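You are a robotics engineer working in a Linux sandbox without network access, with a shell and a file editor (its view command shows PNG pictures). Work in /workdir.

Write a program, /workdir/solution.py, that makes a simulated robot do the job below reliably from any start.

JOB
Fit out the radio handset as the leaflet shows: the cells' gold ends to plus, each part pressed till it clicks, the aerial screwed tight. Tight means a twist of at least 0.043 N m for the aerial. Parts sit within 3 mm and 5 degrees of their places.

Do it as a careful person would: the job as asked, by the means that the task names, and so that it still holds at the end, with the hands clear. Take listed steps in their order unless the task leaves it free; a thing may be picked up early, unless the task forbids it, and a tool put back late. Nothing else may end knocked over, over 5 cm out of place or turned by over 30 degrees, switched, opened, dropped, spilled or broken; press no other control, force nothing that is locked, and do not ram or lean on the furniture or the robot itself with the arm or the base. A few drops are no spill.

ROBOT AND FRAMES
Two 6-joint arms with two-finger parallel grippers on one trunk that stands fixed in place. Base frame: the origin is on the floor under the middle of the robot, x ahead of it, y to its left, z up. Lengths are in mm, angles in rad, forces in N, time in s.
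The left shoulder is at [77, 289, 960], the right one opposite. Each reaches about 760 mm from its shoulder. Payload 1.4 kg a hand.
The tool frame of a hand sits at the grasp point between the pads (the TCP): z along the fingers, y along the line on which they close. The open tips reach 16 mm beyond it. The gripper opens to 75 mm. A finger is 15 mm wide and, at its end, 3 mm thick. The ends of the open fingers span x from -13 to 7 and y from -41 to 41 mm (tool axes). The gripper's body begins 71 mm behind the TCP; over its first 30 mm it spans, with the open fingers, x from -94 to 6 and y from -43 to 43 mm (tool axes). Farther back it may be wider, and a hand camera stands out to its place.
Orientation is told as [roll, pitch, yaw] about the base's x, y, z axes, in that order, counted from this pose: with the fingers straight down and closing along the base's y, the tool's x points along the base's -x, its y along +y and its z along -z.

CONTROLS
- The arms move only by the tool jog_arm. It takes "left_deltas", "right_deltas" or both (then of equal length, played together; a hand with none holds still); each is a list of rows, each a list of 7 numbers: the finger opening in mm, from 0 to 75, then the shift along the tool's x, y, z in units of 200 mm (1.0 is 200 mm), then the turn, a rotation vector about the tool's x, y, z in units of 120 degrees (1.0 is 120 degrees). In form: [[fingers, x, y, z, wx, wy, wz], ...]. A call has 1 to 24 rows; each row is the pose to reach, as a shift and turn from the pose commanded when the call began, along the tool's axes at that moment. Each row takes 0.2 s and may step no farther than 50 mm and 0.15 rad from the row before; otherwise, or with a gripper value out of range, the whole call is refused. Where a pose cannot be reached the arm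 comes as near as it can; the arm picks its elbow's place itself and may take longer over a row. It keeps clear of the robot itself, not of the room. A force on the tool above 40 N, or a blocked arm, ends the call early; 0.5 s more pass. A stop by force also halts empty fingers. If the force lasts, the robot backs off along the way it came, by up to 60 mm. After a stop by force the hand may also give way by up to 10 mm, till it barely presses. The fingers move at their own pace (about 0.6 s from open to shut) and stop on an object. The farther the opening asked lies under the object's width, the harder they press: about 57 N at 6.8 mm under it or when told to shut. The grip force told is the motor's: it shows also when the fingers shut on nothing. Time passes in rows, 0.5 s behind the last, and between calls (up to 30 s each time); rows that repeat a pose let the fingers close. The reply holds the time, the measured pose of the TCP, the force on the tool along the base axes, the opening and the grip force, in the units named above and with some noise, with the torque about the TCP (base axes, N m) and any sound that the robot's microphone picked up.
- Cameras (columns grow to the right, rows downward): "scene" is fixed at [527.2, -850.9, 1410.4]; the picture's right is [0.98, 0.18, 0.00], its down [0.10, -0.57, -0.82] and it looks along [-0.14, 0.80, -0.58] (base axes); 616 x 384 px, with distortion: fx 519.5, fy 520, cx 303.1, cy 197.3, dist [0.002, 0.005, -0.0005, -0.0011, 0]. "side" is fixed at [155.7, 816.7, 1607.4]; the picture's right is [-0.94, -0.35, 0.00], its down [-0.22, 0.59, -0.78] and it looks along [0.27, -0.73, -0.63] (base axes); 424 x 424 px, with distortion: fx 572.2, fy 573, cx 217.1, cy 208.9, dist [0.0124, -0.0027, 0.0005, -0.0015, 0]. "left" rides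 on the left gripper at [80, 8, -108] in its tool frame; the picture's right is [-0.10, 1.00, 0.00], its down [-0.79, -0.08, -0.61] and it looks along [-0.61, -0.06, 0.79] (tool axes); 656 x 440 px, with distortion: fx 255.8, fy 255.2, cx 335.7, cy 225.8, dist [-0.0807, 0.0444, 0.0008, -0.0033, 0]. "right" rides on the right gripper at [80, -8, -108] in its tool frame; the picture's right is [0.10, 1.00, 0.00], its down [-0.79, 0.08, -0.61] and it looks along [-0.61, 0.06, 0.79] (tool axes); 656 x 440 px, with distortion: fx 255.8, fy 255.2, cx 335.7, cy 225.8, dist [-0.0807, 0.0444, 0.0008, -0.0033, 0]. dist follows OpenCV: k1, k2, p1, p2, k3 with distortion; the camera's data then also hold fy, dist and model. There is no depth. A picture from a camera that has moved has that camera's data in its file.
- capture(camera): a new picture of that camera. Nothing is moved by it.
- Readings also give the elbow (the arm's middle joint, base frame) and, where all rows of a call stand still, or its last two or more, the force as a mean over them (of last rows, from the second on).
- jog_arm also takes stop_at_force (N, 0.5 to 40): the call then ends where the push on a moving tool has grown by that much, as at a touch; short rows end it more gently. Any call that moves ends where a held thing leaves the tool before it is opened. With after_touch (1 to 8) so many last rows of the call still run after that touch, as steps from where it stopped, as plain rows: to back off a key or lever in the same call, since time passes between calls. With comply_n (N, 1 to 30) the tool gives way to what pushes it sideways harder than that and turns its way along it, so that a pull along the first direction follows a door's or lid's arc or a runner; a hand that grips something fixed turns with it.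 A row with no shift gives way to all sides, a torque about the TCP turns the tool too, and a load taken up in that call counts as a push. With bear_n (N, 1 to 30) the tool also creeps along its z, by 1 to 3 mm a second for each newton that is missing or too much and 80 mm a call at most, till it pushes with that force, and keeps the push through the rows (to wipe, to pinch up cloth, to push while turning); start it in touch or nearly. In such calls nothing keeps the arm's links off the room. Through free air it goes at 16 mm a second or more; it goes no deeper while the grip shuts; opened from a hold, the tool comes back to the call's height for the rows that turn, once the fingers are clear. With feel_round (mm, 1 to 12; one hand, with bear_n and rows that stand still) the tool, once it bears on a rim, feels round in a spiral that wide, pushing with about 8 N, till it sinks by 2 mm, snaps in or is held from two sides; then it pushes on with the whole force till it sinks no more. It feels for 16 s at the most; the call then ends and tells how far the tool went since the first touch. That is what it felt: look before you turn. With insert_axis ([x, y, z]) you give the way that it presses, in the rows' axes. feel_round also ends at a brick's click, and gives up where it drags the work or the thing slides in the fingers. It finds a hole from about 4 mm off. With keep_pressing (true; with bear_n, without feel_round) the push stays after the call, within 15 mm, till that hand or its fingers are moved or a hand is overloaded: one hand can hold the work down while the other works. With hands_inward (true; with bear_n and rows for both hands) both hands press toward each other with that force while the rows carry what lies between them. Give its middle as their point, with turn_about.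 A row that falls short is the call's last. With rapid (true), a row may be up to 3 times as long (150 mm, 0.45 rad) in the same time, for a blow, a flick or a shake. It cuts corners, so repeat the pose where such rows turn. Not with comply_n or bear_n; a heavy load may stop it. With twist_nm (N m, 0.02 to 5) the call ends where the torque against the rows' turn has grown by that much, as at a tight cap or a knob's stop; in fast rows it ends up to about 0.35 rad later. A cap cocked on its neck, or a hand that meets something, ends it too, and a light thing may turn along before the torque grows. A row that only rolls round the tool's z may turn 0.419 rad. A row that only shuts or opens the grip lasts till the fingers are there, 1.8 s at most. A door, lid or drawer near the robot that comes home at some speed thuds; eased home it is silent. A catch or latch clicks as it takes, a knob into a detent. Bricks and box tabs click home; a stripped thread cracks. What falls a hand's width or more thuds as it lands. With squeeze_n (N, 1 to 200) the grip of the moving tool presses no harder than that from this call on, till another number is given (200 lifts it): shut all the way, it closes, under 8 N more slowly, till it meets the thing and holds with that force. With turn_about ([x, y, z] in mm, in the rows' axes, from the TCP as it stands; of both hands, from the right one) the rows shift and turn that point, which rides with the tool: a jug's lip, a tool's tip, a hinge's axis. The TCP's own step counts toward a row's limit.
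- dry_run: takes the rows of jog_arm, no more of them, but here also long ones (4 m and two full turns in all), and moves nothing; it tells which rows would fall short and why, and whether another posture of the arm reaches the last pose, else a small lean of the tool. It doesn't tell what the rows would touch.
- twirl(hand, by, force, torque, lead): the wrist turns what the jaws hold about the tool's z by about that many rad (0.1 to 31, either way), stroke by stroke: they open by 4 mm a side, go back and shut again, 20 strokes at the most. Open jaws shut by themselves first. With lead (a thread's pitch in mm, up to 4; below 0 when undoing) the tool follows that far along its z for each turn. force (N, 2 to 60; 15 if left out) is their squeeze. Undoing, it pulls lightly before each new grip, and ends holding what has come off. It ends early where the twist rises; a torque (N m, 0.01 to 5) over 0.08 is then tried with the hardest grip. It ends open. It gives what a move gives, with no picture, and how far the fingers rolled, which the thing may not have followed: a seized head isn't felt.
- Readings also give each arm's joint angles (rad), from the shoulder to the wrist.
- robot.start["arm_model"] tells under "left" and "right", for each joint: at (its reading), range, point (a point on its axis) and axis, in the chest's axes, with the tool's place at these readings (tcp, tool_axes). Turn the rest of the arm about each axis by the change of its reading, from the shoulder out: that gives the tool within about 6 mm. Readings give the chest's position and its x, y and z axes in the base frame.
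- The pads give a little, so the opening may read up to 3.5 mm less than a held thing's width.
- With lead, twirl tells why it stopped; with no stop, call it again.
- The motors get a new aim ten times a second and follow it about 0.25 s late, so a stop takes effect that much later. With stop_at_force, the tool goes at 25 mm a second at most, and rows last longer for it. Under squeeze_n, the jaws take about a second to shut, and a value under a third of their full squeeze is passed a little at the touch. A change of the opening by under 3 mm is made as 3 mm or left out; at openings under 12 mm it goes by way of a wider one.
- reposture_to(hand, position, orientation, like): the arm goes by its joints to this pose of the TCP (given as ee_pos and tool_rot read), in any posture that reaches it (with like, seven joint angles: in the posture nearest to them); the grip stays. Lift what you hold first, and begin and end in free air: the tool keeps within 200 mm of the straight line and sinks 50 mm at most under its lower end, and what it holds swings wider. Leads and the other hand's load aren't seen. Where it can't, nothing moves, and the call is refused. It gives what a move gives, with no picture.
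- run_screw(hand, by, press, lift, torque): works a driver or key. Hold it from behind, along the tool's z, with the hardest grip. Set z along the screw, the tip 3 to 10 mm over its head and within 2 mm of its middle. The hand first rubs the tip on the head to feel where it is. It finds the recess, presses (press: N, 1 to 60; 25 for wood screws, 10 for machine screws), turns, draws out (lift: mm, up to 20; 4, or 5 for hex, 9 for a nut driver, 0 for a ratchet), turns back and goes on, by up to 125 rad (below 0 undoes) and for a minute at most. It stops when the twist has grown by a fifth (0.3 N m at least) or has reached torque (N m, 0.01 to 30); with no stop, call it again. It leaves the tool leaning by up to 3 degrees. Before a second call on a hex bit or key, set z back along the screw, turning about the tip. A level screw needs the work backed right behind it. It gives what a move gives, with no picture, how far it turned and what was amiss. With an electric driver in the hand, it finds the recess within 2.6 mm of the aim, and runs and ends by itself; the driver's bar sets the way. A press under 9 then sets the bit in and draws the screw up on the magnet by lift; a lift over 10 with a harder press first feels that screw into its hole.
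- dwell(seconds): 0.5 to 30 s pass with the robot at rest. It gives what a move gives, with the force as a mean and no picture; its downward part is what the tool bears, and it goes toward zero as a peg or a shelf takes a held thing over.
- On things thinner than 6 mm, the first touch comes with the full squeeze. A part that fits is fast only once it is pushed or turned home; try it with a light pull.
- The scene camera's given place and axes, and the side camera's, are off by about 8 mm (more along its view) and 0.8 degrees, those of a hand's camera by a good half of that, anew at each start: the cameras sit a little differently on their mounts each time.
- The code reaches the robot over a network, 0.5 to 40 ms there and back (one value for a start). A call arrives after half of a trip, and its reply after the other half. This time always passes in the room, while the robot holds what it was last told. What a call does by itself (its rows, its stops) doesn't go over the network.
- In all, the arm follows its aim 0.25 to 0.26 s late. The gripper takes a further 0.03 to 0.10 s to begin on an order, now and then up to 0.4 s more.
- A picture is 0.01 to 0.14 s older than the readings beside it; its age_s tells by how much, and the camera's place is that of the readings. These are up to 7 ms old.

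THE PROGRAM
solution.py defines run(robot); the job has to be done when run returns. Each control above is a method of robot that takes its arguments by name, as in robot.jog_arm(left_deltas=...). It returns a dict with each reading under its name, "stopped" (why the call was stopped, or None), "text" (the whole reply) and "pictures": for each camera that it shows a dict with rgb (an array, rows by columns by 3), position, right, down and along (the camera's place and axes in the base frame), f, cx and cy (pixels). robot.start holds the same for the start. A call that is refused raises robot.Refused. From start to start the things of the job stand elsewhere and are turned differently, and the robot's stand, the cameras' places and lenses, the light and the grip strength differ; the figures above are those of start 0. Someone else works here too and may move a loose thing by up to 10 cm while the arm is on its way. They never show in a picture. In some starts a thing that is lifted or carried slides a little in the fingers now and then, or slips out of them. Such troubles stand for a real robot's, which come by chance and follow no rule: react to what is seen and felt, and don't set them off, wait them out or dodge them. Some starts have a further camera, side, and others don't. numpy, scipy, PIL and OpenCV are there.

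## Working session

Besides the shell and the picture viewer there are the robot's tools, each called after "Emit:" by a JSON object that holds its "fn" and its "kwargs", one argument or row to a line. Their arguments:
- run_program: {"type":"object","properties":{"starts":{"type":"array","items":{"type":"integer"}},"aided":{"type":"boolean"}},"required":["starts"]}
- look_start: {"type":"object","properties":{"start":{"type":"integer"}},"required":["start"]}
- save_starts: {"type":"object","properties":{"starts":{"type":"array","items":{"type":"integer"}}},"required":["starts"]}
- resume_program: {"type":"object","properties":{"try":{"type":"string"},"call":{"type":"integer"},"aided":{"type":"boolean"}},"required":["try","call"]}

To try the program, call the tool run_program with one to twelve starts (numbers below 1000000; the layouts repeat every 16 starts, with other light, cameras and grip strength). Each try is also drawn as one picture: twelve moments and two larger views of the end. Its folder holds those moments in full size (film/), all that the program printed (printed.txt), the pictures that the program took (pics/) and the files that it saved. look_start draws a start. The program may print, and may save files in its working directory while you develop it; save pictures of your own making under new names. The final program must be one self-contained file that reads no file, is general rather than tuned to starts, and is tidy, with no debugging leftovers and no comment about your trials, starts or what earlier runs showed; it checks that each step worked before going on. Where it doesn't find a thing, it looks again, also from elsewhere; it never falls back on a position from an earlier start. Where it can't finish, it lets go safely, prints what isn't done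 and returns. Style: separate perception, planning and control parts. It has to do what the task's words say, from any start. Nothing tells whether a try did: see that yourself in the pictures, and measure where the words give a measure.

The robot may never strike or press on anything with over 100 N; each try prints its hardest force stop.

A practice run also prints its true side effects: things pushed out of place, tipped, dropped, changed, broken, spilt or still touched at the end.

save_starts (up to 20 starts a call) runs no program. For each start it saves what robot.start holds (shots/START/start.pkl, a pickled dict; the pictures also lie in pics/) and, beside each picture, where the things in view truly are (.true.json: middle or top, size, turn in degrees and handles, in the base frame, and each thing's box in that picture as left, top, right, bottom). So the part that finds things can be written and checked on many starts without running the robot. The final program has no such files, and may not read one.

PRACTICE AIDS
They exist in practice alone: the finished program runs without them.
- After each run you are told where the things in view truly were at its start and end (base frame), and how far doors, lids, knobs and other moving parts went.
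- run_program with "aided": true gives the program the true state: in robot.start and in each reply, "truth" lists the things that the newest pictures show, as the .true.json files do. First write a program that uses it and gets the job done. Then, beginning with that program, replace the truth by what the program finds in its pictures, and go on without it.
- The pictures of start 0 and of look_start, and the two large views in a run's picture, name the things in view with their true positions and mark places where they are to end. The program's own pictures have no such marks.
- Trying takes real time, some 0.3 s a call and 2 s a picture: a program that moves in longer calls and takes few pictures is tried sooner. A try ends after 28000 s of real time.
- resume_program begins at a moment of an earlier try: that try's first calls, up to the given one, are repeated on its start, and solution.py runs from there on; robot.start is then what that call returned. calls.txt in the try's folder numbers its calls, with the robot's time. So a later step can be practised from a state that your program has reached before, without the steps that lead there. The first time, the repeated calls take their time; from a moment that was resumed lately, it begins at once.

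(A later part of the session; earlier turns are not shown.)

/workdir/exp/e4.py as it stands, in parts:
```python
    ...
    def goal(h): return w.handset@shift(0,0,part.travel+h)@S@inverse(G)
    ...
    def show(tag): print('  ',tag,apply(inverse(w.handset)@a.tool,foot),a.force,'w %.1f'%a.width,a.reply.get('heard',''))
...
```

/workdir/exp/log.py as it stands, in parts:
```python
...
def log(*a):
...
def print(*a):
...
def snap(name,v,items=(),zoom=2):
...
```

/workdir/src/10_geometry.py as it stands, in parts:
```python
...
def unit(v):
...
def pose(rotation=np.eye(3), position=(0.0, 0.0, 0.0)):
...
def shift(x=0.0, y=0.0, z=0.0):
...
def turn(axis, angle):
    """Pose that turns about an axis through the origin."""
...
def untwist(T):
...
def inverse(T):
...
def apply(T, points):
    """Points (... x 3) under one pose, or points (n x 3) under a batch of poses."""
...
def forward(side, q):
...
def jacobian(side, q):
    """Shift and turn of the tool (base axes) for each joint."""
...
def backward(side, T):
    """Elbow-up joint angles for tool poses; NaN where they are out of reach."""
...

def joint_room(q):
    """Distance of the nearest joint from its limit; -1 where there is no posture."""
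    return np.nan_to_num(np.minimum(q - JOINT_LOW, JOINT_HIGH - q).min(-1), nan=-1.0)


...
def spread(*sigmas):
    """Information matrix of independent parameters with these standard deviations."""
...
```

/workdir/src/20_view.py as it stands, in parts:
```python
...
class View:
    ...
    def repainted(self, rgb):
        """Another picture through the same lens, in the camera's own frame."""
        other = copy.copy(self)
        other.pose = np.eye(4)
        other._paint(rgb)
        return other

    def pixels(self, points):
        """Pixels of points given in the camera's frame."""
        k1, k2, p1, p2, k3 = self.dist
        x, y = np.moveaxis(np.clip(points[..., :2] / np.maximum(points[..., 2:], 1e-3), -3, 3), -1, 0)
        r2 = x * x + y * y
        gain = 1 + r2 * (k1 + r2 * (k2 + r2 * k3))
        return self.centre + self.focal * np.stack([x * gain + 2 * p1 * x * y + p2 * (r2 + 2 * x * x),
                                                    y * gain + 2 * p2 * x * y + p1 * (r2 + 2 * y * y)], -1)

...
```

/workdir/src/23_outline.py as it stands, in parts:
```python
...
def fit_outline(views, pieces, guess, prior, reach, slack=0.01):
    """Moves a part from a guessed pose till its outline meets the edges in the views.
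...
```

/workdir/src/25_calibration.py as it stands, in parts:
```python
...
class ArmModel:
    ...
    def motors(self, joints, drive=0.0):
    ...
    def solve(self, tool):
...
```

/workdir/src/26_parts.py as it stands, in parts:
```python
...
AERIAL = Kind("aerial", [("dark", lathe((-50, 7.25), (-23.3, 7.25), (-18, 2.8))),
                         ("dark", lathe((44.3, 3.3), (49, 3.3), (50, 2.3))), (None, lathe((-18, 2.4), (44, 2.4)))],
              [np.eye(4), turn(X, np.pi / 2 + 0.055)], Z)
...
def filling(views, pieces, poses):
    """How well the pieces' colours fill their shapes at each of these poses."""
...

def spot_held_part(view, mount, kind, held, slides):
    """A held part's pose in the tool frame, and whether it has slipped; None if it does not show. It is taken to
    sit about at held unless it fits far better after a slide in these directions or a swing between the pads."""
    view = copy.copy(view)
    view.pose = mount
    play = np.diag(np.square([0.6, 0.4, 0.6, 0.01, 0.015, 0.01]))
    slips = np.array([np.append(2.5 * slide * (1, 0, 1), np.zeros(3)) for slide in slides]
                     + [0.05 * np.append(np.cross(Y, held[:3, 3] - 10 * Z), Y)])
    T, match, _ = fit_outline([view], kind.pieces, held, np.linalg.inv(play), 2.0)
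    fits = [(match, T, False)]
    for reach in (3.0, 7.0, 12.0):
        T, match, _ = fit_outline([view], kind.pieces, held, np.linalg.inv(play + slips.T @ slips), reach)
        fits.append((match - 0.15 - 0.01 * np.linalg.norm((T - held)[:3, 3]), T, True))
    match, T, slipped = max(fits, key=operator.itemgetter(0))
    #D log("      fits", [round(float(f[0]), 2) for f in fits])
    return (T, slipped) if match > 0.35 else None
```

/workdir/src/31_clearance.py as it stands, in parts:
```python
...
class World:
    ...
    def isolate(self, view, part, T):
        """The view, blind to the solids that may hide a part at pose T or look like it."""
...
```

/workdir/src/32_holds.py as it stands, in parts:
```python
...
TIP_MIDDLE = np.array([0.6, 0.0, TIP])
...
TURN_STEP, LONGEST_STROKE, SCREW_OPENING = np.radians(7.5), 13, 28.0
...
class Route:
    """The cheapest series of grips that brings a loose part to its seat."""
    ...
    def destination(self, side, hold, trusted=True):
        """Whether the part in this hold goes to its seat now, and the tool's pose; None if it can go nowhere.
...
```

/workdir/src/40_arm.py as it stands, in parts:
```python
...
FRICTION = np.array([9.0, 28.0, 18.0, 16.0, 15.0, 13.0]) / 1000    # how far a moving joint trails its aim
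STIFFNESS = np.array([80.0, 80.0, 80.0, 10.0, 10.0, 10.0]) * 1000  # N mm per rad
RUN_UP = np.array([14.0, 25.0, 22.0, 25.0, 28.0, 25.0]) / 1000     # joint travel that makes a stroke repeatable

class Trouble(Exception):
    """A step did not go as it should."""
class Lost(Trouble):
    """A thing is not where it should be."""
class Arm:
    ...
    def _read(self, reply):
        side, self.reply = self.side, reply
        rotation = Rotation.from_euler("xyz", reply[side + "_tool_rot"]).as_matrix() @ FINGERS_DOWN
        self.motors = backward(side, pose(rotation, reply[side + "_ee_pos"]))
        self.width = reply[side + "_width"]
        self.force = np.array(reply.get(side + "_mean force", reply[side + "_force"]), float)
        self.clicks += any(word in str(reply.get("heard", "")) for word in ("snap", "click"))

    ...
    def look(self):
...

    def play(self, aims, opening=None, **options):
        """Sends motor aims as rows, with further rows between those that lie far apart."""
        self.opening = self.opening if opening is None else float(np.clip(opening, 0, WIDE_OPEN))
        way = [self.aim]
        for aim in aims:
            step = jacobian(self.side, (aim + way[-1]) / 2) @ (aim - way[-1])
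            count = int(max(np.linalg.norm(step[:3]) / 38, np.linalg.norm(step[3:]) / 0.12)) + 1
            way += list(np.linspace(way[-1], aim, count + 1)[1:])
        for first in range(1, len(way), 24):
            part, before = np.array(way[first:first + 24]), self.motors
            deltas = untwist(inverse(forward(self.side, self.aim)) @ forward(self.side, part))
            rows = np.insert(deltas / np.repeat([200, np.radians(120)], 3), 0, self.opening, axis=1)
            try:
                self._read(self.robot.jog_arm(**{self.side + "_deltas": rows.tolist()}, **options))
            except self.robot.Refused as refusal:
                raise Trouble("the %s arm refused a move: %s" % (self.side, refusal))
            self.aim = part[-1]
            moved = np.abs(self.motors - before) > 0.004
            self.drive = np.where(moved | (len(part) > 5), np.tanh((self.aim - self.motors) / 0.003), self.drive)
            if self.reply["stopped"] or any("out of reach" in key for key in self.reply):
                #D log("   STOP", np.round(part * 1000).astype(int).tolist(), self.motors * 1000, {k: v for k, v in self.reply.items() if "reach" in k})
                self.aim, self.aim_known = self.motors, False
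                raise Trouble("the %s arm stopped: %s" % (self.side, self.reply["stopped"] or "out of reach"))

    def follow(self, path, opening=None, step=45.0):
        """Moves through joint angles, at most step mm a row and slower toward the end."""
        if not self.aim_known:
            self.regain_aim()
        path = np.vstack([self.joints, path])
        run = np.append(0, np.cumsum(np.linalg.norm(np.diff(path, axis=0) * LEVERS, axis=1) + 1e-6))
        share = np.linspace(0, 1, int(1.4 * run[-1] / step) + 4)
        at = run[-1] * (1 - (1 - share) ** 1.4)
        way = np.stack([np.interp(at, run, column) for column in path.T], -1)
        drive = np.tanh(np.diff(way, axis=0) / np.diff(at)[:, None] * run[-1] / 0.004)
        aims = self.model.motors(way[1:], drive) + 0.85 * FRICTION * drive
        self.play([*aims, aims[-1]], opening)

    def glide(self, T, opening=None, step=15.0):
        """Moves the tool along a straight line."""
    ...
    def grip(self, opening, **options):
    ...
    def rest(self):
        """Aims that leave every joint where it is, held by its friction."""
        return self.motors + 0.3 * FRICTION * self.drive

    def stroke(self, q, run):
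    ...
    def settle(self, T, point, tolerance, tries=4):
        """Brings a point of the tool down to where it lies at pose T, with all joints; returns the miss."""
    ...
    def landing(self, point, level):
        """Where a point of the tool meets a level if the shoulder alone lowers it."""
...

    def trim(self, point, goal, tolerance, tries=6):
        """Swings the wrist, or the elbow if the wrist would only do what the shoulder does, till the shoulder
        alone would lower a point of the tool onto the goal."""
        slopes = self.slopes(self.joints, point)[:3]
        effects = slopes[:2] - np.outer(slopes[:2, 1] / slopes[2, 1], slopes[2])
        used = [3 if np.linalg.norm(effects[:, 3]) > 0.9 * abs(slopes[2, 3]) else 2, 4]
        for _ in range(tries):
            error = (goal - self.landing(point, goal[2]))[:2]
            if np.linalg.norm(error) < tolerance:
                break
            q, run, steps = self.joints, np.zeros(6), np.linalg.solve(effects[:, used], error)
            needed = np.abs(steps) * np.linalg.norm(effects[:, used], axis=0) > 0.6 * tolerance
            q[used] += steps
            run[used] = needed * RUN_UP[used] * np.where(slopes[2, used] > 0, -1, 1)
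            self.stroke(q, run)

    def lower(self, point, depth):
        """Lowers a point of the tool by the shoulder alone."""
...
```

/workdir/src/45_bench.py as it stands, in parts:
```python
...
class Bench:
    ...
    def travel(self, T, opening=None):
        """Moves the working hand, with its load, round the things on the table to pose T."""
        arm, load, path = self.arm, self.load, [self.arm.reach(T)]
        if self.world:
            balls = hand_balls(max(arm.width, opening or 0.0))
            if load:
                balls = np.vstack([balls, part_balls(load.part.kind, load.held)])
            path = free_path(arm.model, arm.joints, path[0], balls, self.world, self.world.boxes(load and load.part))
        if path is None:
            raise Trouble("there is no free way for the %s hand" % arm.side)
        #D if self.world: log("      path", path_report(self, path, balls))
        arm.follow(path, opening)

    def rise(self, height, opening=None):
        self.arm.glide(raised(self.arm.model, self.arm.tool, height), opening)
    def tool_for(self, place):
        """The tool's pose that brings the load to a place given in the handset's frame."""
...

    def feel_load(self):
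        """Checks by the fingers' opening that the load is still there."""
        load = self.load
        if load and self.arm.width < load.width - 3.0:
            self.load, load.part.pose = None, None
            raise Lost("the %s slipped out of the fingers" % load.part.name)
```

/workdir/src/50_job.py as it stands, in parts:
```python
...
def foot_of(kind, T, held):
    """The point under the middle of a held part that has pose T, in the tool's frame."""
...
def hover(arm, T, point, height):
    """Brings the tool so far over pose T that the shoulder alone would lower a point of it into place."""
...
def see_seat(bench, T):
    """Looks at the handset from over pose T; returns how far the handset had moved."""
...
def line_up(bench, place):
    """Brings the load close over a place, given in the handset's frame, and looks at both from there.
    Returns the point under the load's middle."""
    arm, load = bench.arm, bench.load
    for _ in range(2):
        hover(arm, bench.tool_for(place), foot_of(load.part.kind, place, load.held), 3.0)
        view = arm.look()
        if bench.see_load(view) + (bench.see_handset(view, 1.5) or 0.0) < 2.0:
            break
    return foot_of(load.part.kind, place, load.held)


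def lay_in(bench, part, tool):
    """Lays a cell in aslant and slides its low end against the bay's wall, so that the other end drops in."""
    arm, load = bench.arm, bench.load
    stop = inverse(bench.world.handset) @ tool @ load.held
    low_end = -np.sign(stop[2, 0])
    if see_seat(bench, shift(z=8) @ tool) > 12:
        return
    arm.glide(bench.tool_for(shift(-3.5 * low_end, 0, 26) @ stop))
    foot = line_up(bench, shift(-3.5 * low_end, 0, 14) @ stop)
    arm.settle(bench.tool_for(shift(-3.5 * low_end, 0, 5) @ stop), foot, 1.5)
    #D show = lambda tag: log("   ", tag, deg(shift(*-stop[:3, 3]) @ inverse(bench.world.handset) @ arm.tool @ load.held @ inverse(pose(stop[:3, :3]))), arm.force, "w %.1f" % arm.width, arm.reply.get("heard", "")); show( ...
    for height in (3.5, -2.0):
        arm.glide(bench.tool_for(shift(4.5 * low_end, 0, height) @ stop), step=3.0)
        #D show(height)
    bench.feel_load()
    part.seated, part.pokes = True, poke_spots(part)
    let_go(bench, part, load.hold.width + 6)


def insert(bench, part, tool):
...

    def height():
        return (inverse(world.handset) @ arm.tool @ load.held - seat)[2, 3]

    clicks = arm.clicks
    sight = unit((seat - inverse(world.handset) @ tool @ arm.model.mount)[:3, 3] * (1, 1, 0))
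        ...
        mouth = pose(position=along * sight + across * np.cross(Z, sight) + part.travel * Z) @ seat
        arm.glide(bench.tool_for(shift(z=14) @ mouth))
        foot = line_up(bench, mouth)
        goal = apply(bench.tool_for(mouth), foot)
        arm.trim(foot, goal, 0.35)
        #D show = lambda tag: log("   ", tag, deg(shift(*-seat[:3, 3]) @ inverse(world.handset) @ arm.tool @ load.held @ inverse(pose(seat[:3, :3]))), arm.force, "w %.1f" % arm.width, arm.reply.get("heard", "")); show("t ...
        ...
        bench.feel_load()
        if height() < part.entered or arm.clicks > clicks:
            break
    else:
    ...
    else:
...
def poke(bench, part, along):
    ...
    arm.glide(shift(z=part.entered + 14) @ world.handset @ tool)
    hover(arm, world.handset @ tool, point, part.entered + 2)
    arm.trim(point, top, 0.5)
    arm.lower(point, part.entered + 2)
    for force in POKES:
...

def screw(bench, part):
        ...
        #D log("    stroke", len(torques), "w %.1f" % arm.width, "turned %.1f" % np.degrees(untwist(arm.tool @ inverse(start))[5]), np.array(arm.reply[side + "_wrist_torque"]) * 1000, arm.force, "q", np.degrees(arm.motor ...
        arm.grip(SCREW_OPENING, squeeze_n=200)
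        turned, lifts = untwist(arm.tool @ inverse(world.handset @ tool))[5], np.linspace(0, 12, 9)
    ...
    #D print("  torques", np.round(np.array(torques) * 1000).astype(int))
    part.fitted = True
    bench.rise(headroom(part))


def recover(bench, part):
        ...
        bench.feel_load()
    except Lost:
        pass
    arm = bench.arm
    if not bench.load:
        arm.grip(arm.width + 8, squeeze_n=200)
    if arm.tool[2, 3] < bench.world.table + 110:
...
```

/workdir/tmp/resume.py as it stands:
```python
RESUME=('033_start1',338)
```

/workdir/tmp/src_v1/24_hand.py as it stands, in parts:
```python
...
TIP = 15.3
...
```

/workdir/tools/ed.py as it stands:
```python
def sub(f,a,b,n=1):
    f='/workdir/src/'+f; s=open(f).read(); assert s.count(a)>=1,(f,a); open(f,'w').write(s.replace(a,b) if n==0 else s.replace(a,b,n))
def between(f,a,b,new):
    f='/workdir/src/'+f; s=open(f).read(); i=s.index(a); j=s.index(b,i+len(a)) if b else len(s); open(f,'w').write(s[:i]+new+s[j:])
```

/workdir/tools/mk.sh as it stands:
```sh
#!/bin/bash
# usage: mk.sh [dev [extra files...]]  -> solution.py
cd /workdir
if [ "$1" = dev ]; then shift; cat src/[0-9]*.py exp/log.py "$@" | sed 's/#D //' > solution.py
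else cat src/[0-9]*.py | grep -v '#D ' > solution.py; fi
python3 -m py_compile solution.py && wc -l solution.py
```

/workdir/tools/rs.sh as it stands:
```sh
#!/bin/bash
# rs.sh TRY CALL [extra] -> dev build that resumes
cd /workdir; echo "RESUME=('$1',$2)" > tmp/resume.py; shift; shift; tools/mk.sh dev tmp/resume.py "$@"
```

```bash
cd /workdir && cat > tmp/h.py <<'EOF'
def hook(bench):
    arm,load,world=bench.arm,bench.load,bench.world; part=load.part
    _,tool=Route(bench.models,world,part).destination(arm.side,load.hold._replace(tool=inverse(load.held)))
    see_seat(bench, shift(z=part.travel) @ tool)
    T=shift(z=30)@tool; I=lambda v:np.round(np.array(v)*1000).astype(int)[1:4]
    arm.settle(T,TIP_MIDDLE,9,1); m0=arm.motors; rest=m0.copy(); e=np.eye(6)
    def sh(t):
        q=np.delete(arm.reply['left_joint angles'],2); w=np.r_[arm.force,np.array(arm.reply['left_wrist_torque'])*1000]
        lag=-(jacobian('left',q).T@w)/STIFFNESS
        log('X',t,'aim',I(arm.aim-m0),'at',I(q-m0),'lag',I(arm.aim-q),'felt',I(lag))
    sh('settled')
    for d in [0,4,8,12,16,20,24,28,32,28,20,12,4,0,-4,-8,-12,-16,-20]:
        arm.play([rest+d*e[2]/1000]*3); sh('j3')
    arm.play([rest+0.02*e[2]]*3); sh('j3'); rest[2]=arm.motors[2]; arm.play([rest]*3); sh('rest')
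    for k in range(2):
        for j in (1,3,4):
            for d in (-0.02,0.02,0):
                arm.play([rest+d*e[j]]*3); sh('j%d %d'%(j+1,d*1000))
    return True
EOF
tools/rs.sh 033_start1 338 tmp/h.py
```

```text
2288 solution.py
```

Emit:
{"fn": "resume_program", "kwargs": {
  "try": "033_start1",
  "call": 338
}}

```text
start 1: the program ran to its end; ended at 740 s after 42 calls; force stops 0; side effects: hs red is still touched; picture: runs/037_start1/film.png
truly, at the start (base frame, mm): radio handset middle [522.0, 122.0, 767.0], turned -148.0 degrees; green cell middle [470.0, -12.0, 752.0], turned -93.0 degrees; green cell middle [447.0, -125.0, 747.0], turned 16.0 degrees; cell cover middle [352.0, 49.0, 752.0], turned 43.0 degrees; crystal middle [346.0, 222.0, 744.0], turned -102.0 degrees; red stick knob middle [389.0, 289.0, 750.0], turned 104.0 degrees; blue stick knob middle [544.0, 309.0, 750.0], turned 7.0 degrees; aerial middle [492.0, -62.0, 798.0], turned -90.0 degrees; yellow two-by-two sloped brick middle [405.0, -315.0, 752.0], turned 87.0 degrees; toy wheel middle [485.0, -411.0, 754.0], turned to 0.0 degrees (shut 0.0, open 360.0); red two-by-two sloped brick middle [480.0, -315.0, 752.0], turned 92.0 degrees; black two-by-two sloped brick middle [405.0, -225.0, 752.0], turned 94.0 degrees; toy wheel middle [485.0, -509.0, 754.0], turned to 0.0 degrees (shut 0.0, open 360.0); dark grey wheeled base middle [525.0, -460.0, 758.0], turned -90.0 degrees; black two-by-two sloped brick middle [480.0, -225.0, 752.0], turned 97.0 degrees; toy wheel middle [565.0, -411.0, 754.0], turned to 0.0 degrees (shut 0.0, open 360.0)
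truly, at the end (base frame, mm): radio handset middle [519.0, 122.0, 767.0], turned -148.0 degrees; cell cover middle [508.0, 140.0, 782.0], turned 32.0 degrees; crystal middle [575.0, 109.0, 782.0], turned 31.0 degrees; red stick knob middle [557.0, 163.0, 819.0], turned 165.0 degrees; blue stick knob middle [544.0, 309.0, 750.0], turned 7.0 degrees; aerial middle [492.0, -62.0, 798.0], turned -90.0 degrees; leaflet middle [742.0, 94.0, 873.0], turned -89.0 degrees; cell holder middle [440.0, -62.0, 750.0], turned -90.0 degrees; yellow two-by-two sloped brick middle [405.0, -315.0, 752.0], turned 87.0 degrees; black two-by-two sloped brick middle [405.0, -225.0, 752.0], turned 94.0 degrees; red two-by-two sloped brick middle [480.0, -315.0, 752.0], turned 92.0 degrees; toy wheel middle [485.0, -411.0, 754.0], turned to 0.0 degrees (shut 0.0, open 360.0); black two-by-two sloped brick middle [480.0, -225.0, 752.0], turned 97.0 degrees; red two-by-two sloped brick middle [555.0, -225.0, 752.0], turned -90.0 degrees; dark grey wheeled base middle [525.0, -460.0, 758.0], turned -90.0 degrees; grey two-by-four building plate middle [555.0, -315.0, 745.0], turned -82.0 degrees
truly, parts that move: toy wheel turns from 0 (shut) to 360 (open) degrees: 0 at the start, 0 to 0 on the way, 0 at the end; toy wheel turns from 0 (shut) to 360 (open) degrees: 0 at the start, 0 to 0 on the way, 0 at the end; toy wheel turns from 0 (shut) to 360 (open) degrees: 0 at the start, 0 to 0 on the way, 0 at the end; toy wheel turns from 0 (shut) to 360 (open) degrees: 0 at the start, 0 to 0 on the way, 0 at the end
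```

```bash
cd /workdir && grep '^X' runs/037*/log.txt | sed 's/\[ */[/g; s/  */ /g' | cut -c1-200
```

```text
X settled aim [24 10 -17] at [-1 4 -3] lag [24 6 -14] felt [9 6 13]
X j3 aim [0 0 0] at [-3 4 -1] lag [3 -4 1] felt [11 15 92]
X j3 aim [0 4 0] at [-3 6 -1] lag [3 -2 1] felt [11 17 112]
X j3 aim [0 8 0] at [-3 7 -1] lag [3 1 1] felt [-3 -4 -24]
X j3 aim [0 12 0] at [-3 16 -1] lag [3 -4 1] felt [10 15 99]
X j3 aim [0 16 0] at [-3 18 -1] lag [3 -2 1] felt [8 12 73]
X j3 aim [0 20 0] at [-1 28 -1] lag [1 -8 1] felt [7 10 61]
X j3 aim [0 24 0] at [-3 28 -1] lag [3 -4 1] felt [0 -2 -16]
X j3 aim [0 28 0] at [-1 35 1] lag [1 -7 -1] felt [11 18 111]
X j3 aim [0 32 0] at [-1 42 -3] lag [1 -10 3] felt [-4 -5 -28]
X j3 aim [0 28 0] at [-1 39 -1] lag [1 -11 1] felt [-10 -14 -81]
X j3 aim [0 20 0] at [-1 39 -1] lag [1 -19 1] felt [-3 -2 -9]
X j3 aim [0 12 0] at [-3 23 -3] lag [3 -11 3] felt [-15 -20 -119]
X j3 aim [0 4 0] at [-3 11 -3] lag [3 -7 3] felt [-13 -19 -125]
X j3 aim [0 0 0] at [-3 11 -3] lag [3 -11 3] felt [-7 -10 -61]
X j3 aim [0 -4 0] at [-3 9 -3] lag [3 -13 3] felt [-3 -3 -14]
X j3 aim [0 -8 0] at [-5 11 -3] lag [5 -19 3] felt [-13 -18 -112]
X j3 aim [0 -12 0] at [-5 7 -3] lag [5 -19 3] felt [-3 -6 -43]
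X j3 aim [0 -16 0] at [-5 9 -4] lag [5 -25 4] felt [-15 -21 -132]
X j3 aim [0 -20 0] at [-5 -10 -4] lag [5 -10 4] felt [-16 -21 -133]
X j3 aim [0 20 0] at [-1 21 -1] lag [1 -1 1] felt [12 16 102]
X rest aim [0 20 0] at [-1 23 -1] lag [1 -3 1] felt [11 18 115]
X j2 -20 aim [-20 20 0] at [-3 23 -1] lag [-17 -3 1] felt [1 7 62]
X j2 20 aim [20 20 0] at [-1 28 -1] lag [21 -8 1] felt [10 9 39]
X j2 0 aim [0 20 0] at [-3 30 -1] lag [3 -10 1] felt [-5 -7 -45]
X j4 -20 aim [0 20 -20] at [-1 27 -17] lag [1 -7 -3] felt [8 13 81]
X j4 20 aim [0 20 20] at [-1 27 -4] lag [1 -7 24] felt [4 8 60]
X j4 0 aim [0 20 0] at [-1 28 -4] lag [1 -8 4] felt [0 3 28]
X j5 -20 aim [0 20 0] at [-1 28 -4] lag [1 -8 4] felt [4 5 25]
X j5 20 aim [0 20 0] at [-3 28 -4] lag [3 -8 4] felt [0 -1 -6]
X j5 0 aim [0 20 0] at [-1 27 -4] lag [1 -7 4] felt [8 13 83]
X j2 -20 aim [-20 20 0] at [-3 28 -4] lag [-17 -8 4] felt [-5 -3 0]
X j2 20 aim [20 20 0] at [-1 32 -4] lag [21 -12 4] felt [5 2 -6]
X j2 0 aim [0 20 0] at [-1 34 -4] lag [1 -14 4] felt [8 12 83]
X j4 -20 aim [0 20 -20] at [-3 35 -6] lag [3 -15 -14] felt [-8 -11 -74]
X j4 20 aim [0 20 20] at [-1 34 -3] lag [1 -14 23] felt [0 1 16]
X j4 0 aim [0 20 0] at [-3 35 -3] lag [3 -15 3] felt [-6 -5 -23]
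X j5 -20 aim [0 20 0] at [-1 34 -3] lag [1 -14 3] felt [0 2 20]
X j5 20 aim [0 20 0] at [-3 35 -3] lag [3 -15 3] felt [-9 -13 -82]
X j5 0 aim [0 20 0] at [-3 35 -4] lag [3 -15 4] felt [-15 -22 -139]
```

```bash
cd /workdir && cat > /tmp/e.py <<'EOF'
exec(open('/workdir/tools/ed.py').read())
sub('40_arm.py','''RUN_UP = ''','''ELBOW_SAG = 0.009                                                  # how far the forearm's weight pulls it past its aim
RUN_UP = ''')
sub('40_arm.py','''        self.motors = backward(side, pose(rotation, reply[side + "_ee_pos"]))
''','''        self.motors = read_motors(side, pose(rotation, reply[side + "_ee_pos"]),
                                  np.delete(reply[side + "_joint angles"], 2))
''')
sub('10_geometry.py','''def joint_room(q):''','''def read_motors(side, T, q):
    """The joint angles that best agree with both the reading T of the tool's pose and their own, coarser reading q."""
    weights = np.repeat([1 / 0.1, 1 / 0.0005], 3)
    slopes, now = weights[:, None] * jacobian(side, q), forward(side, q)
    errors = weights * np.append((T - now)[:3, 3], untwist(T @ inverse(now))[3:])
    return q + np.linalg.solve(slopes.T @ slopes + spread([0.001] * 6), slopes.T @ errors)


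def joint_room(q):''')
sub('40_arm.py','''        return self.motors + 0.3 * FRICTION * self.drive
''','''        return self.motors + np.where(np.arange(6) == 2, -ELBOW_SAG, 0.3 * FRICTION * self.drive)
''')
sub('40_arm.py','def trim(self, point, goal, tolerance, tries=6):','def trim(self, point, goal, tolerance, tries=12):')
sub('40_arm.py','''        for _ in range(tries):
            error = (goal - self.landing(point, goal[2]))[:2]
            if np.linalg.norm(error) < tolerance:
                break
''','''        self.play([self.rest()] * 2)
        for attempt in range(tries):
            error = (goal - self.landing(point, goal[2]))[:2]
            #D log("        trim", error, "%.1f" % (apply(self.tool, point)[2] - goal[2]), used)
            if np.linalg.norm(error) < tolerance * (1 + 0.1 * attempt):
                break
''')
sub('40_arm.py','''    def play(self, aims, opening=None, **options):
        """Sends motor aims as rows, with further rows between those that lie far apart."""''','''    def play(self, aims, opening=None, watch=None, **options):
        """Sends motor aims as rows, with further rows between those that lie far apart. With a watch it goes in
        short bits, and calls that after each."""''')
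sub('40_arm.py','''        for first in range(1, len(way), 24):
            part, before = np.array(way[first:first + 24]), self.motors''','''        bit = 2 if watch else 24
        for first in range(1, len(way), bit):
            part, before = np.array(way[first:first + bit]), self.motors''')
sub('40_arm.py','''self.reply["stopped"] or "out of reach"))
''','''self.reply["stopped"] or "out of reach"))
            if watch:
                watch()
''')
sub('40_arm.py','def follow(self, path, opening=None, step=45.0):','def follow(self, path, opening=None, step=45.0, watch=None):')
sub('40_arm.py','self.play([*aims, aims[-1]], opening)\n\n    def glide','self.play([*aims, aims[-1]], opening, watch)\n\n    def glide')
sub('45_bench.py','''        arm.follow(path, opening)

    def rise''','''        # should the aerial slip, the fingers may catch its rod and trail it, which stops no move
        arm.follow(path, opening, **(dict(step=25.0, watch=self.feel_load) if load and load.part.kind is AERIAL else {}))

    def rise''')
between('45_bench.py','    def feel_load(',None,'''    def feel_load(self):
        """Checks by the fingers' opening that the load is still where it was gripped."""
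        arm, load = self.arm, self.load
        if not load or arm.width > load.width - 3.0:
            return
        if arm.width < 2.0:
            self.load, load.part.pose = None, None
            raise Lost("the %s slipped out of the fingers" % load.part.name)
        load.width = arm.width
        self.rise(30)
        view = self.world.isolate(arm.look(), load.part, arm.tool @ load.held)
        found = find_held_part(view, arm.model.mount, load.part.kind, load.held, -arm.tool[2, :3])
        #D snap("slid", view, [(arm.tool @ (load.held if found is None else found), load.part.kind.pieces)])
        if found is None:
            load.trusted, found = False, pose(position=-1.3 * load.part.kind.half.max() * arm.tool[2, :3]) @ load.held
        load.held = load.anchor = found
        load.hold = load.hold._replace(width=arm.width + 1)
        raise Trouble("the %s has slid through the fingers" % load.part.name)


''')
between('26_parts.py','def spot_held_part(',None,'''def fit_held_part(view, kind, held, slides):
    """How well a held part fits the view, its pose, and whether it has slipped. It is taken to sit about at held
    unless it fits far better after a slide in these directions or a swing between the pads."""
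    play = np.diag(np.square([0.6, 0.4, 0.6, 0.01, 0.015, 0.01]))
    slips = np.array([np.append(2.5 * slide * (1, 0, 1), np.zeros(3)) for slide in slides]
                     + [0.05 * np.append(np.cross(Y, held[:3, 3] - 10 * Z), Y)])
    T, match, _ = fit_outline([view], kind.pieces, held, np.linalg.inv(play), 2.0)
    fits = [(match, T, False)]
    for reach in (3.0, 7.0, 12.0):
        T, match, _ = fit_outline([view], kind.pieces, held, np.linalg.inv(play + slips.T @ slips), reach)
        fits.append((match - 0.15 - 0.01 * np.linalg.norm((T - held)[:3, 3]), T, True))
    #D log("      fits", [round(float(f[0]), 2) for f in fits])
    return max(fits, key=operator.itemgetter(0))


def spot_held_part(view, mount, kind, held, slides):
    """A held part's pose in the tool frame, and whether it has slipped; None if it does not show."""
    match, T, slipped = fit_held_part(view.placed(mount), kind, held, slides)
    return (T, slipped) if match > 0.35 else None


def find_held_part(view, mount, kind, held, down):
    """The pose in the tool frame of a part that has slid far down between the pads; None if it does not show."""
    view, pad = view.placed(mount), np.array([0.0, 0.0, TIP - 6])
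    slid = pose(position=np.arange(0, 2 * kind.half.max(), 3.0)[:, None] * unit(down * (1, 0, 1))) @ held
    swings = pose(position=pad) @ turn(Y, np.radians(np.arange(-45, 46, 3))) @ pose(position=-pad)
    poses = (swings[:, None] @ slid).reshape(-1, 4, 4)
    fills = filling([view], kind.pieces[:1], poses) + 0.3 * filling([view], kind.pieces, poses)
    match, T, _ = max((fit_held_part(view, kind, guess, [down]) for guess in poses[np.argsort(-fills)[:6]]),
                      key=operator.itemgetter(0))
    return T if match > 0.45 else None


''')
sub('20_view.py','''    def pixels(self, points):''','''    def placed(self, T):
        """The same view in a frame in which its camera has pose T."""
        other = copy.copy(self)
        other.pose = T
        return other

    def pixels(self, points):''')
sub('20_view.py','''        other = copy.copy(self)
        other.pose = np.eye(4)
        other._paint''','''        other = self.placed(np.eye(4))
        other._paint''')
sub('50_job.py','foot_of(load.part.kind, place, load.held), 3.0)','foot_of(load.part.kind, place, load.held), 6.0)')
sub('50_job.py','''        arm.glide(bench.tool_for(shift(z=14) @ mouth))''','''        arm.glide(bench.tool_for(shift(z=17) @ mouth))''')
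sub('50_job.py','shift(-3.5 * low_end, 0, 14) @ stop','shift(-3.5 * low_end, 0, 11) @ stop')
sub('50_job.py','arm.trim(foot, goal, 0.35)','arm.trim(foot, goal, 0.3)')
sub('50_job.py','''    def height():
        return (inverse(world.handset) @ arm.tool @ load.held - seat)[2, 3]
''','''    def offset():
        return (inverse(world.handset) @ arm.tool @ load.held - seat)[:3, 3]
''')
sub('50_job.py','if height() < part.entered or arm.clicks > clicks:','if (offset()[2] < part.entered and np.linalg.norm(offset()[:2]) < 5.5) or arm.clicks > clicks:')
sub('50_job.py','height()','offset()[2]',0)
sub('50_job.py','hover(arm, world.handset @ tool, point, part.entered + 2)','hover(arm, world.handset @ tool, point, part.entered + 5)')
sub('50_job.py','arm.lower(point, part.entered + 2)','arm.lower(point, apply(arm.tool, point)[2] - top[2])')
sub('50_job.py','arm.grip(SCREW_OPENING, squeeze_n=200)','arm.grip(SCREW_OPENING)')
sub('50_job.py','''    part.fitted = True
    bench.rise''','''    part.fitted = True
    arm.grip(SCREW_OPENING, squeeze_n=200)
    bench.rise''')
sub('50_job.py','''        arm.grip(arm.width + 8, squeeze_n=200)''','''        arm.grip(arm.width + 8)
        arm.grip(arm.opening, squeeze_n=200)''')
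sub('50_job.py','''    except Lost:
        pass''','''    except Trouble:
        pass''')
EOF
python3 /tmp/e.py; tools/mk.sh dev; cat > tools/sm.py <<'EOF'
import sys,glob,re
for d in sorted(glob.glob('/workdir/runs/%s*'%sys.argv[1]),key=lambda d:int(d.split('start')[1])):
    out=[]; n=0; r=0; p=0; tr=0
    for l in open(d+'/log.txt'):
        if l.startswith('    try'): n+=1
        if 'relay' in l: r+=1
        if l.startswith('  poke'): p+=1
        if ' trim ' in l: tr+=1
        if 'held True' in l: out.append('slid')
        if 'TROUBLE' in l: out.append('!'+l.split('TROUBLE')[1].split(' clock')[0].strip()[:70])
        if 'torques' in l: out.append(re.sub(' +',' ',l.strip()[8:]))
        if l.startswith('FITTED'): out.append('%s:%s'%(l.split()[1][:3],'t%d'%n*(n>0)+'r%d'%r*(r>0)+'p%d'%p*(p>0))); n=r=p=0
        if l.startswith(('Stopped','Not fitted')): out.append(l.strip()[:90])
    print(d.split('/')[-1],'trims',tr,' '.join(out))
EOF
```

```text
2319 solution.py
```

Emit:
{"fn": "run_program", "kwargs": {
  "starts": [4,5,7,8,9,10]
}}

```text
start 4: the program ran to its end; ended at 998 s after 485 calls; force stops 0; side effects: none; picture: runs/038_start4/film.png
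truly, at the start (base frame, mm): radio handset middle [479.0, -11.0, 767.0], turned 2.0 degrees; green cell middle [612.0, -224.0, 747.0], turned 29.0 degrees; green cell middle [464.0, -132.0, 747.0], turned -8.0 degrees; cell cover middle [570.0, 140.0, 752.0], turned 147.0 degrees; crystal middle [433.0, 95.0, 744.0], turned 85.0 degrees; red stick knob middle [495.0, 205.0, 750.0], turned 173.0 degrees; blue stick knob middle [660.0, 227.0, 750.0], turned -169.0 degrees; aerial middle [527.0, -192.0, 798.0], turned -97.0 degrees; cell holder middle [475.0, -186.0, 750.0], turned -97.0 degrees; black two-by-two sloped brick middle [455.0, -325.0, 752.0], turned 94.0 degrees; black two-by-two sloped brick middle [530.0, -325.0, 752.0], turned 97.0 degrees; yellow two-by-two sloped brick middle [455.0, -415.0, 752.0], turned 87.0 degrees; red two-by-two sloped brick middle [605.0, -325.0, 752.0], turned -90.0 degrees; red two-by-two sloped brick middle [530.0, -415.0, 752.0], turned 92.0 degrees
truly, at the end (base frame, mm): radio handset middle [479.0, -13.0, 767.0], turned 2.0 degrees; green cell middle [480.0, -49.0, 781.0], turned 2.0 degrees; green cell middle [479.0, -19.0, 781.0], turned 1.0 degrees; cell cover middle [480.0, -34.0, 782.0], turned -178.0 degrees; crystal middle [438.0, 27.0, 782.0], turned 1.0 degrees; red stick knob middle [419.0, -23.0, 794.0], turned 127.0 degrees; blue stick knob middle [539.0, -20.0, 794.0], turned 175.0 degrees; aerial middle [478.0, 27.0, 825.0], turned -18.0 degrees; black two-by-two sloped brick middle [455.0, -325.0, 752.0], turned 94.0 degrees; yellow two-by-two sloped brick middle [455.0, -415.0, 752.0], turned 87.0 degrees; cell holder middle [473.0, -186.0, 750.0], turned -97.0 degrees; black two-by-two sloped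 brick middle [530.0, -325.0, 752.0], turned 97.0 degrees; red two-by-two sloped brick middle [530.0, -415.0, 752.0], turned 92.0 degrees; red two-by-two sloped brick middle [605.0, -325.0, 752.0], turned -90.0 degrees; toy wheel middle [535.0, -511.0, 754.0], turned to 0.0 degrees (shut 0.0, open 360.0)
truly, parts that move: toy wheel turns from 0 (shut) to 360 (open) degrees: 0 at the start, 0 to 0 on the way, 0 at the end
The handset is fitted out.

start 5: the program ran to its end; ended at 1142 s after 561 calls; force stops 0; side effects: none; picture: runs/038_start5/film.png
truly, at the start (base frame, mm): radio handset middle [522.0, -74.0, 767.0], turned 138.0 degrees; green cell middle [580.0, -223.0, 747.0], turned 60.0 degrees; green cell middle [495.0, 74.0, 747.0], turned 86.0 degrees; cell cover middle [351.0, -141.0, 752.0], turned -96.0 degrees; crystal middle [367.0, 20.0, 744.0], turned -94.0 degrees; red stick knob middle [351.0, -52.0, 750.0], turned 26.0 degrees; blue stick knob middle [434.0, 84.0, 750.0], turned 114.0 degrees; aerial middle [497.0, -245.0, 798.0], turned -76.0 degrees; cell holder middle [446.0, -258.0, 750.0], turned -76.0 degrees; black two-by-two sloped brick middle [405.0, -425.0, 752.0], turned 94.0 degrees; black two-by-two sloped brick middle [480.0, -425.0, 752.0], turned 97.0 degrees; red two-by-two sloped brick middle [555.0, -425.0, 752.0], turned -90.0 degrees; leaflet middle [740.0, -111.0, 873.0], turned -91.0 degrees
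truly, at the end (base frame, mm): radio handset middle [524.0, -75.0, 767.0], turned 139.0 degrees; green cell middle [547.0, -48.0, 781.0], turned 138.0 degrees; green cell middle [528.0, -71.0, 781.0], turned 139.0 degrees; cell cover middle [538.0, -59.0, 782.0], turned -41.0 degrees; crystal middle [528.0, -132.0, 782.0], turned 139.0 degrees; red stick knob middle [575.0, -108.0, 794.0], turned 60.0 degrees; blue stick knob middle [484.0, -30.0, 794.0], turned 108.0 degrees; aerial middle [498.0, -106.0, 825.0], turned -20.0 degrees; black two-by-two sloped brick middle [405.0, -425.0, 752.0], turned 94.0 degrees; cell holder middle [445.0, -257.0, 750.0], turned -75.0 degrees; black two-by-two sloped brick middle [480.0, -425.0, 752.0], turned 97.0 degrees; yellow two-by-two sloped brick middle [405.0, -515.0, 752.0], turned 87.0 degrees; red two-by-two sloped brick middle [480.0, -515.0, 752.0], turned 92.0 degrees; red two-by-two sloped brick middle [555.0, -425.0, 752.0], turned -90.0 degrees
The handset is fitted out.

start 7: the program ran to its end; ended at 1204 s after 602 calls; force stops 0; side effects: none; picture: runs/038_start7/film.png
truly, at the start (base frame, mm): radio handset middle [473.0, 34.0, 767.0], turned -89.0 degrees; green cell middle [571.0, -97.0, 747.0], turned 107.0 degrees; green cell middle [590.0, -185.0, 747.0], turned 145.0 degrees; cell cover middle [594.0, 117.0, 752.0], turned -159.0 degrees; crystal middle [519.0, 188.0, 744.0], turned -29.0 degrees; red stick knob middle [392.0, 255.0, 750.0], turned -147.0 degrees; blue stick knob middle [430.0, 161.0, 750.0], turned -45.0 degrees; aerial middle [525.0, -133.0, 798.0], turned -90.0 degrees; yellow two-by-two sloped brick middle [455.0, -365.0, 752.0], turned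 87.0 degrees; black two-by-two sloped brick middle [455.0, -275.0, 752.0], turned 94.0 degrees; toy wheel middle [535.0, -461.0, 754.0], turned to 0.0 degrees (shut 0.0, open 360.0); red two-by-two sloped brick middle [530.0, -365.0, 752.0], turned 92.0 degrees; toy wheel middle [535.0, -559.0, 754.0], turned to 0.0 degrees (shut 0.0, open 360.0); dark grey wheeled base middle [575.0, -510.0, 758.0], turned -90.0 degrees; black two-by-two sloped brick middle [530.0, -275.0, 752.0], turned 97.0 degrees; black two-by-four brick middle [530.0, -655.0, 752.0], turned -96.0 degrees
truly, at the end (base frame, mm): radio handset middle [472.0, 36.0, 767.0], turned -88.0 degrees; green cell middle [466.0, 36.0, 781.0], turned -86.0 degrees; green cell middle [436.0, 35.0, 781.0], turned -91.0 degrees; cell cover middle [451.0, 35.0, 782.0], turned 92.0 degrees; crystal middle [512.0, 77.0, 782.0], turned -89.0 degrees; red stick knob middle [462.0, 96.0, 794.0], turned -150.0 degrees; blue stick knob middle [466.0, -24.0, 794.0], turned -34.0 degrees; aerial middle [512.0, 37.0, 825.0], turned -2.0 degrees; black two-by-two sloped brick middle [455.0, -275.0, 752.0], turned 94.0 degrees; yellow two-by-two sloped brick middle [455.0, -365.0, 752.0], turned 87.0 degrees; black two-by-two sloped brick middle [530.0, -275.0, 752.0], turned 97.0 degrees; red two-by-two sloped brick middle [530.0, -365.0, 752.0], turned 92.0 degrees; cell holder middle [466.0, -134.0, 750.0], turned -88.0 degrees; toy wheel middle [535.0, -461.0, 754.0], turned to 0.0 degrees (shut 0.0, open 360.0); red two-by-two sloped brick middle [605.0, -275.0, 752.0], turned -90.0 degrees
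truly, parts that move: toy wheel turns from 0 (shut) to 360 (open) degrees: 0 at the start, 0 to 0 on the way, 0 at the end; toy wheel turns from 0 (shut) to 360 (open) degrees: 0 at the start, 0 to 0 on the way, 0 at the end; toy wheel turns from 0 (shut) to 360 (open) degrees: 0 at the start, 0 to 0 on the way, 0 at the end
  TROUBLE there is no free way for the right hand clock 142.4
  TROUBLE there is no free way for the right hand clock 163.8
  TROUBLE there is no free way for the right hand clock 217.7
  TROUBLE there is no free way for the right hand clock 220.9
  TROUBLE the second cell is not where it was clock 338.9
  look round 0
The handset is fitted out.

start 8: the program ran to its end; ended at 1173 s after 567 calls; force stops 0; side effects: none; picture: runs/038_start8/film.png
truly, at the start (base frame, mm): radio handset middle [433.0, 53.0, 767.0], turned -86.0 degrees; green cell middle [618.0, 7.0, 747.0], turned 82.0 degrees; green cell middle [599.0, 83.0, 747.0], turned -134.0 degrees; cell cover middle [386.0, 208.0, 752.0], turned 85.0 degrees; crystal middle [485.0, 185.0, 744.0], turned 42.0 degrees; red stick knob middle [549.0, -35.0, 750.0], turned -169.0 degrees; blue stick knob middle [523.0, 110.0, 750.0], turned -114.0 degrees; aerial middle [471.0, -90.0, 798.0], turned -90.0 degrees; cell holder middle [419.0, -90.0, 750.0], turned -90.0 degrees; black two-by-two sloped brick middle [405.0, -275.0, 752.0], turned 94.0 degrees; black two-by-two sloped brick middle [480.0, -275.0, 752.0], turned 97.0 degrees; yellow two-by-two sloped brick middle [405.0, -365.0, 752.0], turned 87.0 degrees; red two-by-two sloped brick middle [555.0, -275.0, 752.0], turned -90.0 degrees; red two-by-two sloped brick middle [480.0, -365.0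, 752.0], turned 92.0 degrees
truly, at the end (base frame, mm): radio handset middle [432.0, 50.0, 767.0], turned -88.0 degrees; green cell middle [396.0, 48.0, 781.0], turned -87.0 degrees; green cell middle [426.0, 50.0, 781.0], turned -86.0 degrees; cell cover middle [411.0, 49.0, 782.0], turned 92.0 degrees; crystal middle [472.0, 91.0, 782.0], turned -88.0 degrees; red stick knob middle [422.0, 109.0, 794.0], turned -134.0 degrees; blue stick knob middle [427.0, -10.0, 794.0], turned -128.0 degrees; aerial middle [472.0, 51.0, 825.0], turned -56.0 degrees; black two-by-two sloped brick middle [405.0, -275.0, 752.0], turned 94.0 degrees; yellow two-by-two sloped brick middle [405.0, -365.0, 752.0], turned 87.0 degrees; black two-by-two sloped brick middle [480.0, -275.0, 752.0], turned 97.0 degrees; red two-by-two sloped brick middle [480.0, -365.0, 752.0], turned 92.0 degrees; toy wheel middle [485.0, -461.0, 754.0], turned to 0.0 degrees (shut 0.0, open 360.0); red two-by-two sloped brick middle [555.0, -275.0, 752.0], turned -90.0 degrees; cell holder middle [417.0, -91.0, 750.0], turned -90.0 degrees; grey two-by-four building plate middle [555.0, -365.0, 745.0], turned -82.0 degrees
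truly, parts that move: toy wheel turns from 0 (shut) to 360 (open) degrees: 0 at the start, 0 to 0 on the way, 0 at the end
  TROUBLE the first cell is not where it was clock 182.7
  look round 0
The handset is fitted out.

start 9: the program ran to its end; ended at 1535 s after 765 calls; force stops 0; side effects: none; picture: runs/038_start9/film.png
truly, at the start (base frame, mm): radio handset middle [490.0, -35.0, 767.0], turned -174.0 degrees; green cell middle [617.0, -245.0, 747.0], turned -139.0 degrees; green cell middle [413.0, -303.0, 747.0], turned 174.0 degrees; cell cover middle [612.0, 108.0, 752.0], turned 169.0 degrees; crystal middle [484.0, 147.0, 744.0], turned 34.0 degrees; red stick knob middle [398.0, 132.0, 750.0], turned -85.0 degrees; blue stick knob middle [507.0, 77.0, 750.0], turned -156.0 degrees; aerial middle [639.0, -173.0, 798.0], turned -89.0 degrees; yellow two-by-two sloped brick middle [455.0, -465.0, 752.0], turned 87.0 degrees; black two-by-two sloped brick middle [455.0, -375.0, 752.0], turned 94.0 degrees; red two-by-two sloped brick middle [530.0, -465.0, 752.0], turned 92.0 degrees; toy wheel middle [535.0, -561.0, 754.0], turned to 0.0 degrees (shut 0.0, open 360.0); black two-by-two sloped brick middle [530.0, -375.0, 752.0], turned 97.0 degrees; dark grey wheeled base middle [575.0, -610.0, 758.0], turned -90.0 degrees; grey two-by-four building plate middle [605.0, -465.0, 745.0], turned -82.0 degrees; toy wheel middle [615.0, -561.0, 754.0], turned to 0.0 degrees (shut 0.0, open 360.0)
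truly, at the end (base frame, mm): radio handset middle [487.0, -36.0, 767.0], turned -174.0 degrees; green cell middle [486.0, -30.0, 781.0], turned -174.0 degrees; cell cover middle [485.0, -15.0, 782.0], turned -173.0 degrees; crystal middle [532.0, -72.0, 782.0], turned 6.0 degrees; red stick knob middle [546.0, -21.0, 794.0], turned -149.0 degrees; blue stick knob middle [427.0, -35.0, 794.0], turned 10.0 degrees; aerial middle [492.0, -76.0, 825.0], turned -27.0 degrees; black two-by-two sloped brick middle [455.0, -375.0, 752.0], turned 94.0 degrees; yellow two-by-two sloped brick middle [455.0, -465.0, 752.0], turned 87.0 degrees; black two-by-two sloped brick middle [530.0, -375.0, 752.0], turned 97.0 degrees; red two-by-two sloped brick middle [530.0, -465.0, 752.0], turned 92.0 degrees
truly, parts that move: toy wheel turns from 0 (shut) to 360 (open) degrees: 0 at the start, 0 to 0 on the way, 0 at the end; toy wheel turns from 0 (shut) to 360 (open) degrees: 0 at the start, 0 to 0 on the way, 0 at the end; toy wheel turns from 0 (shut) to 360 (open) degrees: 0 at the start, 0 to 0 on the way, 0 at the end
  TROUBLE the blue knob does not enter its seat clock 934.0
The handset is fitted out.

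start 10: the program ran to its end; ended at 1093 s after 541 calls; force stops 0; side effects: none; picture: runs/038_start10/film.png
truly, at the start (base frame, mm): radio handset middle [516.0, -98.0, 767.0], turned 137.0 degrees; green cell middle [513.0, -336.0, 747.0], turned -165.0 degrees; green cell middle [636.0, -264.0, 747.0], turned 52.0 degrees; cell cover middle [511.0, 108.0, 752.0], turned -116.0 degrees; crystal middle [587.0, 43.0, 744.0], turned 63.0 degrees; red stick knob middle [393.0, 60.0, 750.0], turned -17.0 degrees; blue stick knob middle [421.0, 126.0, 750.0], turned 66.0 degrees; aerial middle [541.0, -274.0, 798.0], turned -97.0 degrees; yellow two-by-two sloped brick middle [455.0, -515.0, 752.0], turned 87.0 degrees; black two-by-two sloped brick middle [455.0, -425.0, 752.0], turned 94.0 degrees; red two-by-two sloped brick middle [530.0, -515.0, 752.0], turned 92.0 degrees; black two-by-two sloped brick middle [530.0, -425.0, 752.0], turned 97.0 degrees; toy wheel middle [535.0, -611.0, 754.0], turned to 0.0 degrees (shut 0.0, open 360.0); cell holder middle [489.0, -267.0, 750.0], turned -97.0 degrees; grey two-by-four building plate middle [605.0, -515.0, 745.0], turned -82.0 degrees; dark grey wheeled base middle [575.0, -660.0, 758.0], turned -90.0 degrees
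truly, at the end (base frame, mm): radio handset middle [518.0, -100.0, 767.0], turned 138.0 degrees; green cell middle [522.0, -96.0, 781.0], turned 141.0 degrees; green cell middle [542.0, -74.0, 781.0], turned 135.0 degrees; cell cover middle [532.0, -85.0, 782.0], turned -43.0 degrees; crystal middle [519.0, -157.0, 782.0], turned -42.0 degrees; red stick knob middle [567.0, -135.0, 794.0], turned -52.0 degrees; blue stick knob middle [479.0, -54.0, 794.0], turned 2.0 degrees; aerial middle [491.0, -130.0, 825.0], turned -20.0 degrees; black two-by-two sloped brick middle [455.0, -425.0, 752.0], turned 94.0 degrees; cell holder middle [486.0, -267.0, 750.0], turned -98.0 degrees; black two-by-two sloped brick middle [530.0, -425.0, 752.0], turned 97.0 degrees; yellow two-by-two sloped brick middle [455.0, -515.0, 752.0], turned 87.0 degrees; red two-by-two sloped brick middle [530.0, -515.0, 752.0], turned 92.0 degrees
truly, parts that move: toy wheel turns from 0 (shut) to 360 (open) degrees: 0 at the start, 0 to 0 on the way, 0 at the end
The handset is fitted out.
```

```bash
cd /workdir && python3 tools/sm.py 038
```

```text
038_start4 trims 42 fir:p1 sec:p1 slid cov:t1 cry:t1r2 red:t1 blu:t1 [ 40 110 60 60 70 60 40 60 70 90 120 130 140 160 180] aer:t1
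038_start5 trims 69 fir:p1 sec:p1 cov:t3 cry:t2r2 red:t1 blu:t1 [ 90 50 50 80 60 50 70 90 70 60 130 180 160 170] aer:t3
038_start7 trims 40 !there is no free way for the right hand !there is no free way for the right hand !there is no free way for the right hand !there is no free way for the right hand fir:r3p1 !the second cell is not where it was sec:p1 cov:t1 cry:t2r2 red:t1 blu:t1 [ 70 90 50 100 90 30 40 20 70 100 100 200 180 180] aer:t1
038_start8 trims 53 !the first cell is not where it was fir:p1 slid sec:r1p1 cov:t1 cry:t1r2 red:t1 blu:t1 [ 30 90 80 60 80 30 70 80 50 60 90 190 190 190] aer:t3
038_start9 trims 158 fir:p1 sec:p1 cov:t1 cry:t1r1 red:t1 !the blue knob does not enter its seat blu:t20r1 [ 40 70 50 10 60 60 50 20 90 80 100 210 210 210] aer:t1
038_start10 trims 62 fir:p1 sec:p1 cov:t1 cry:t3r2 red:t1 blu:t1 [ 40 90 60 70 70 50 40 80 70 70 80 150 210 150] aer:t3
```

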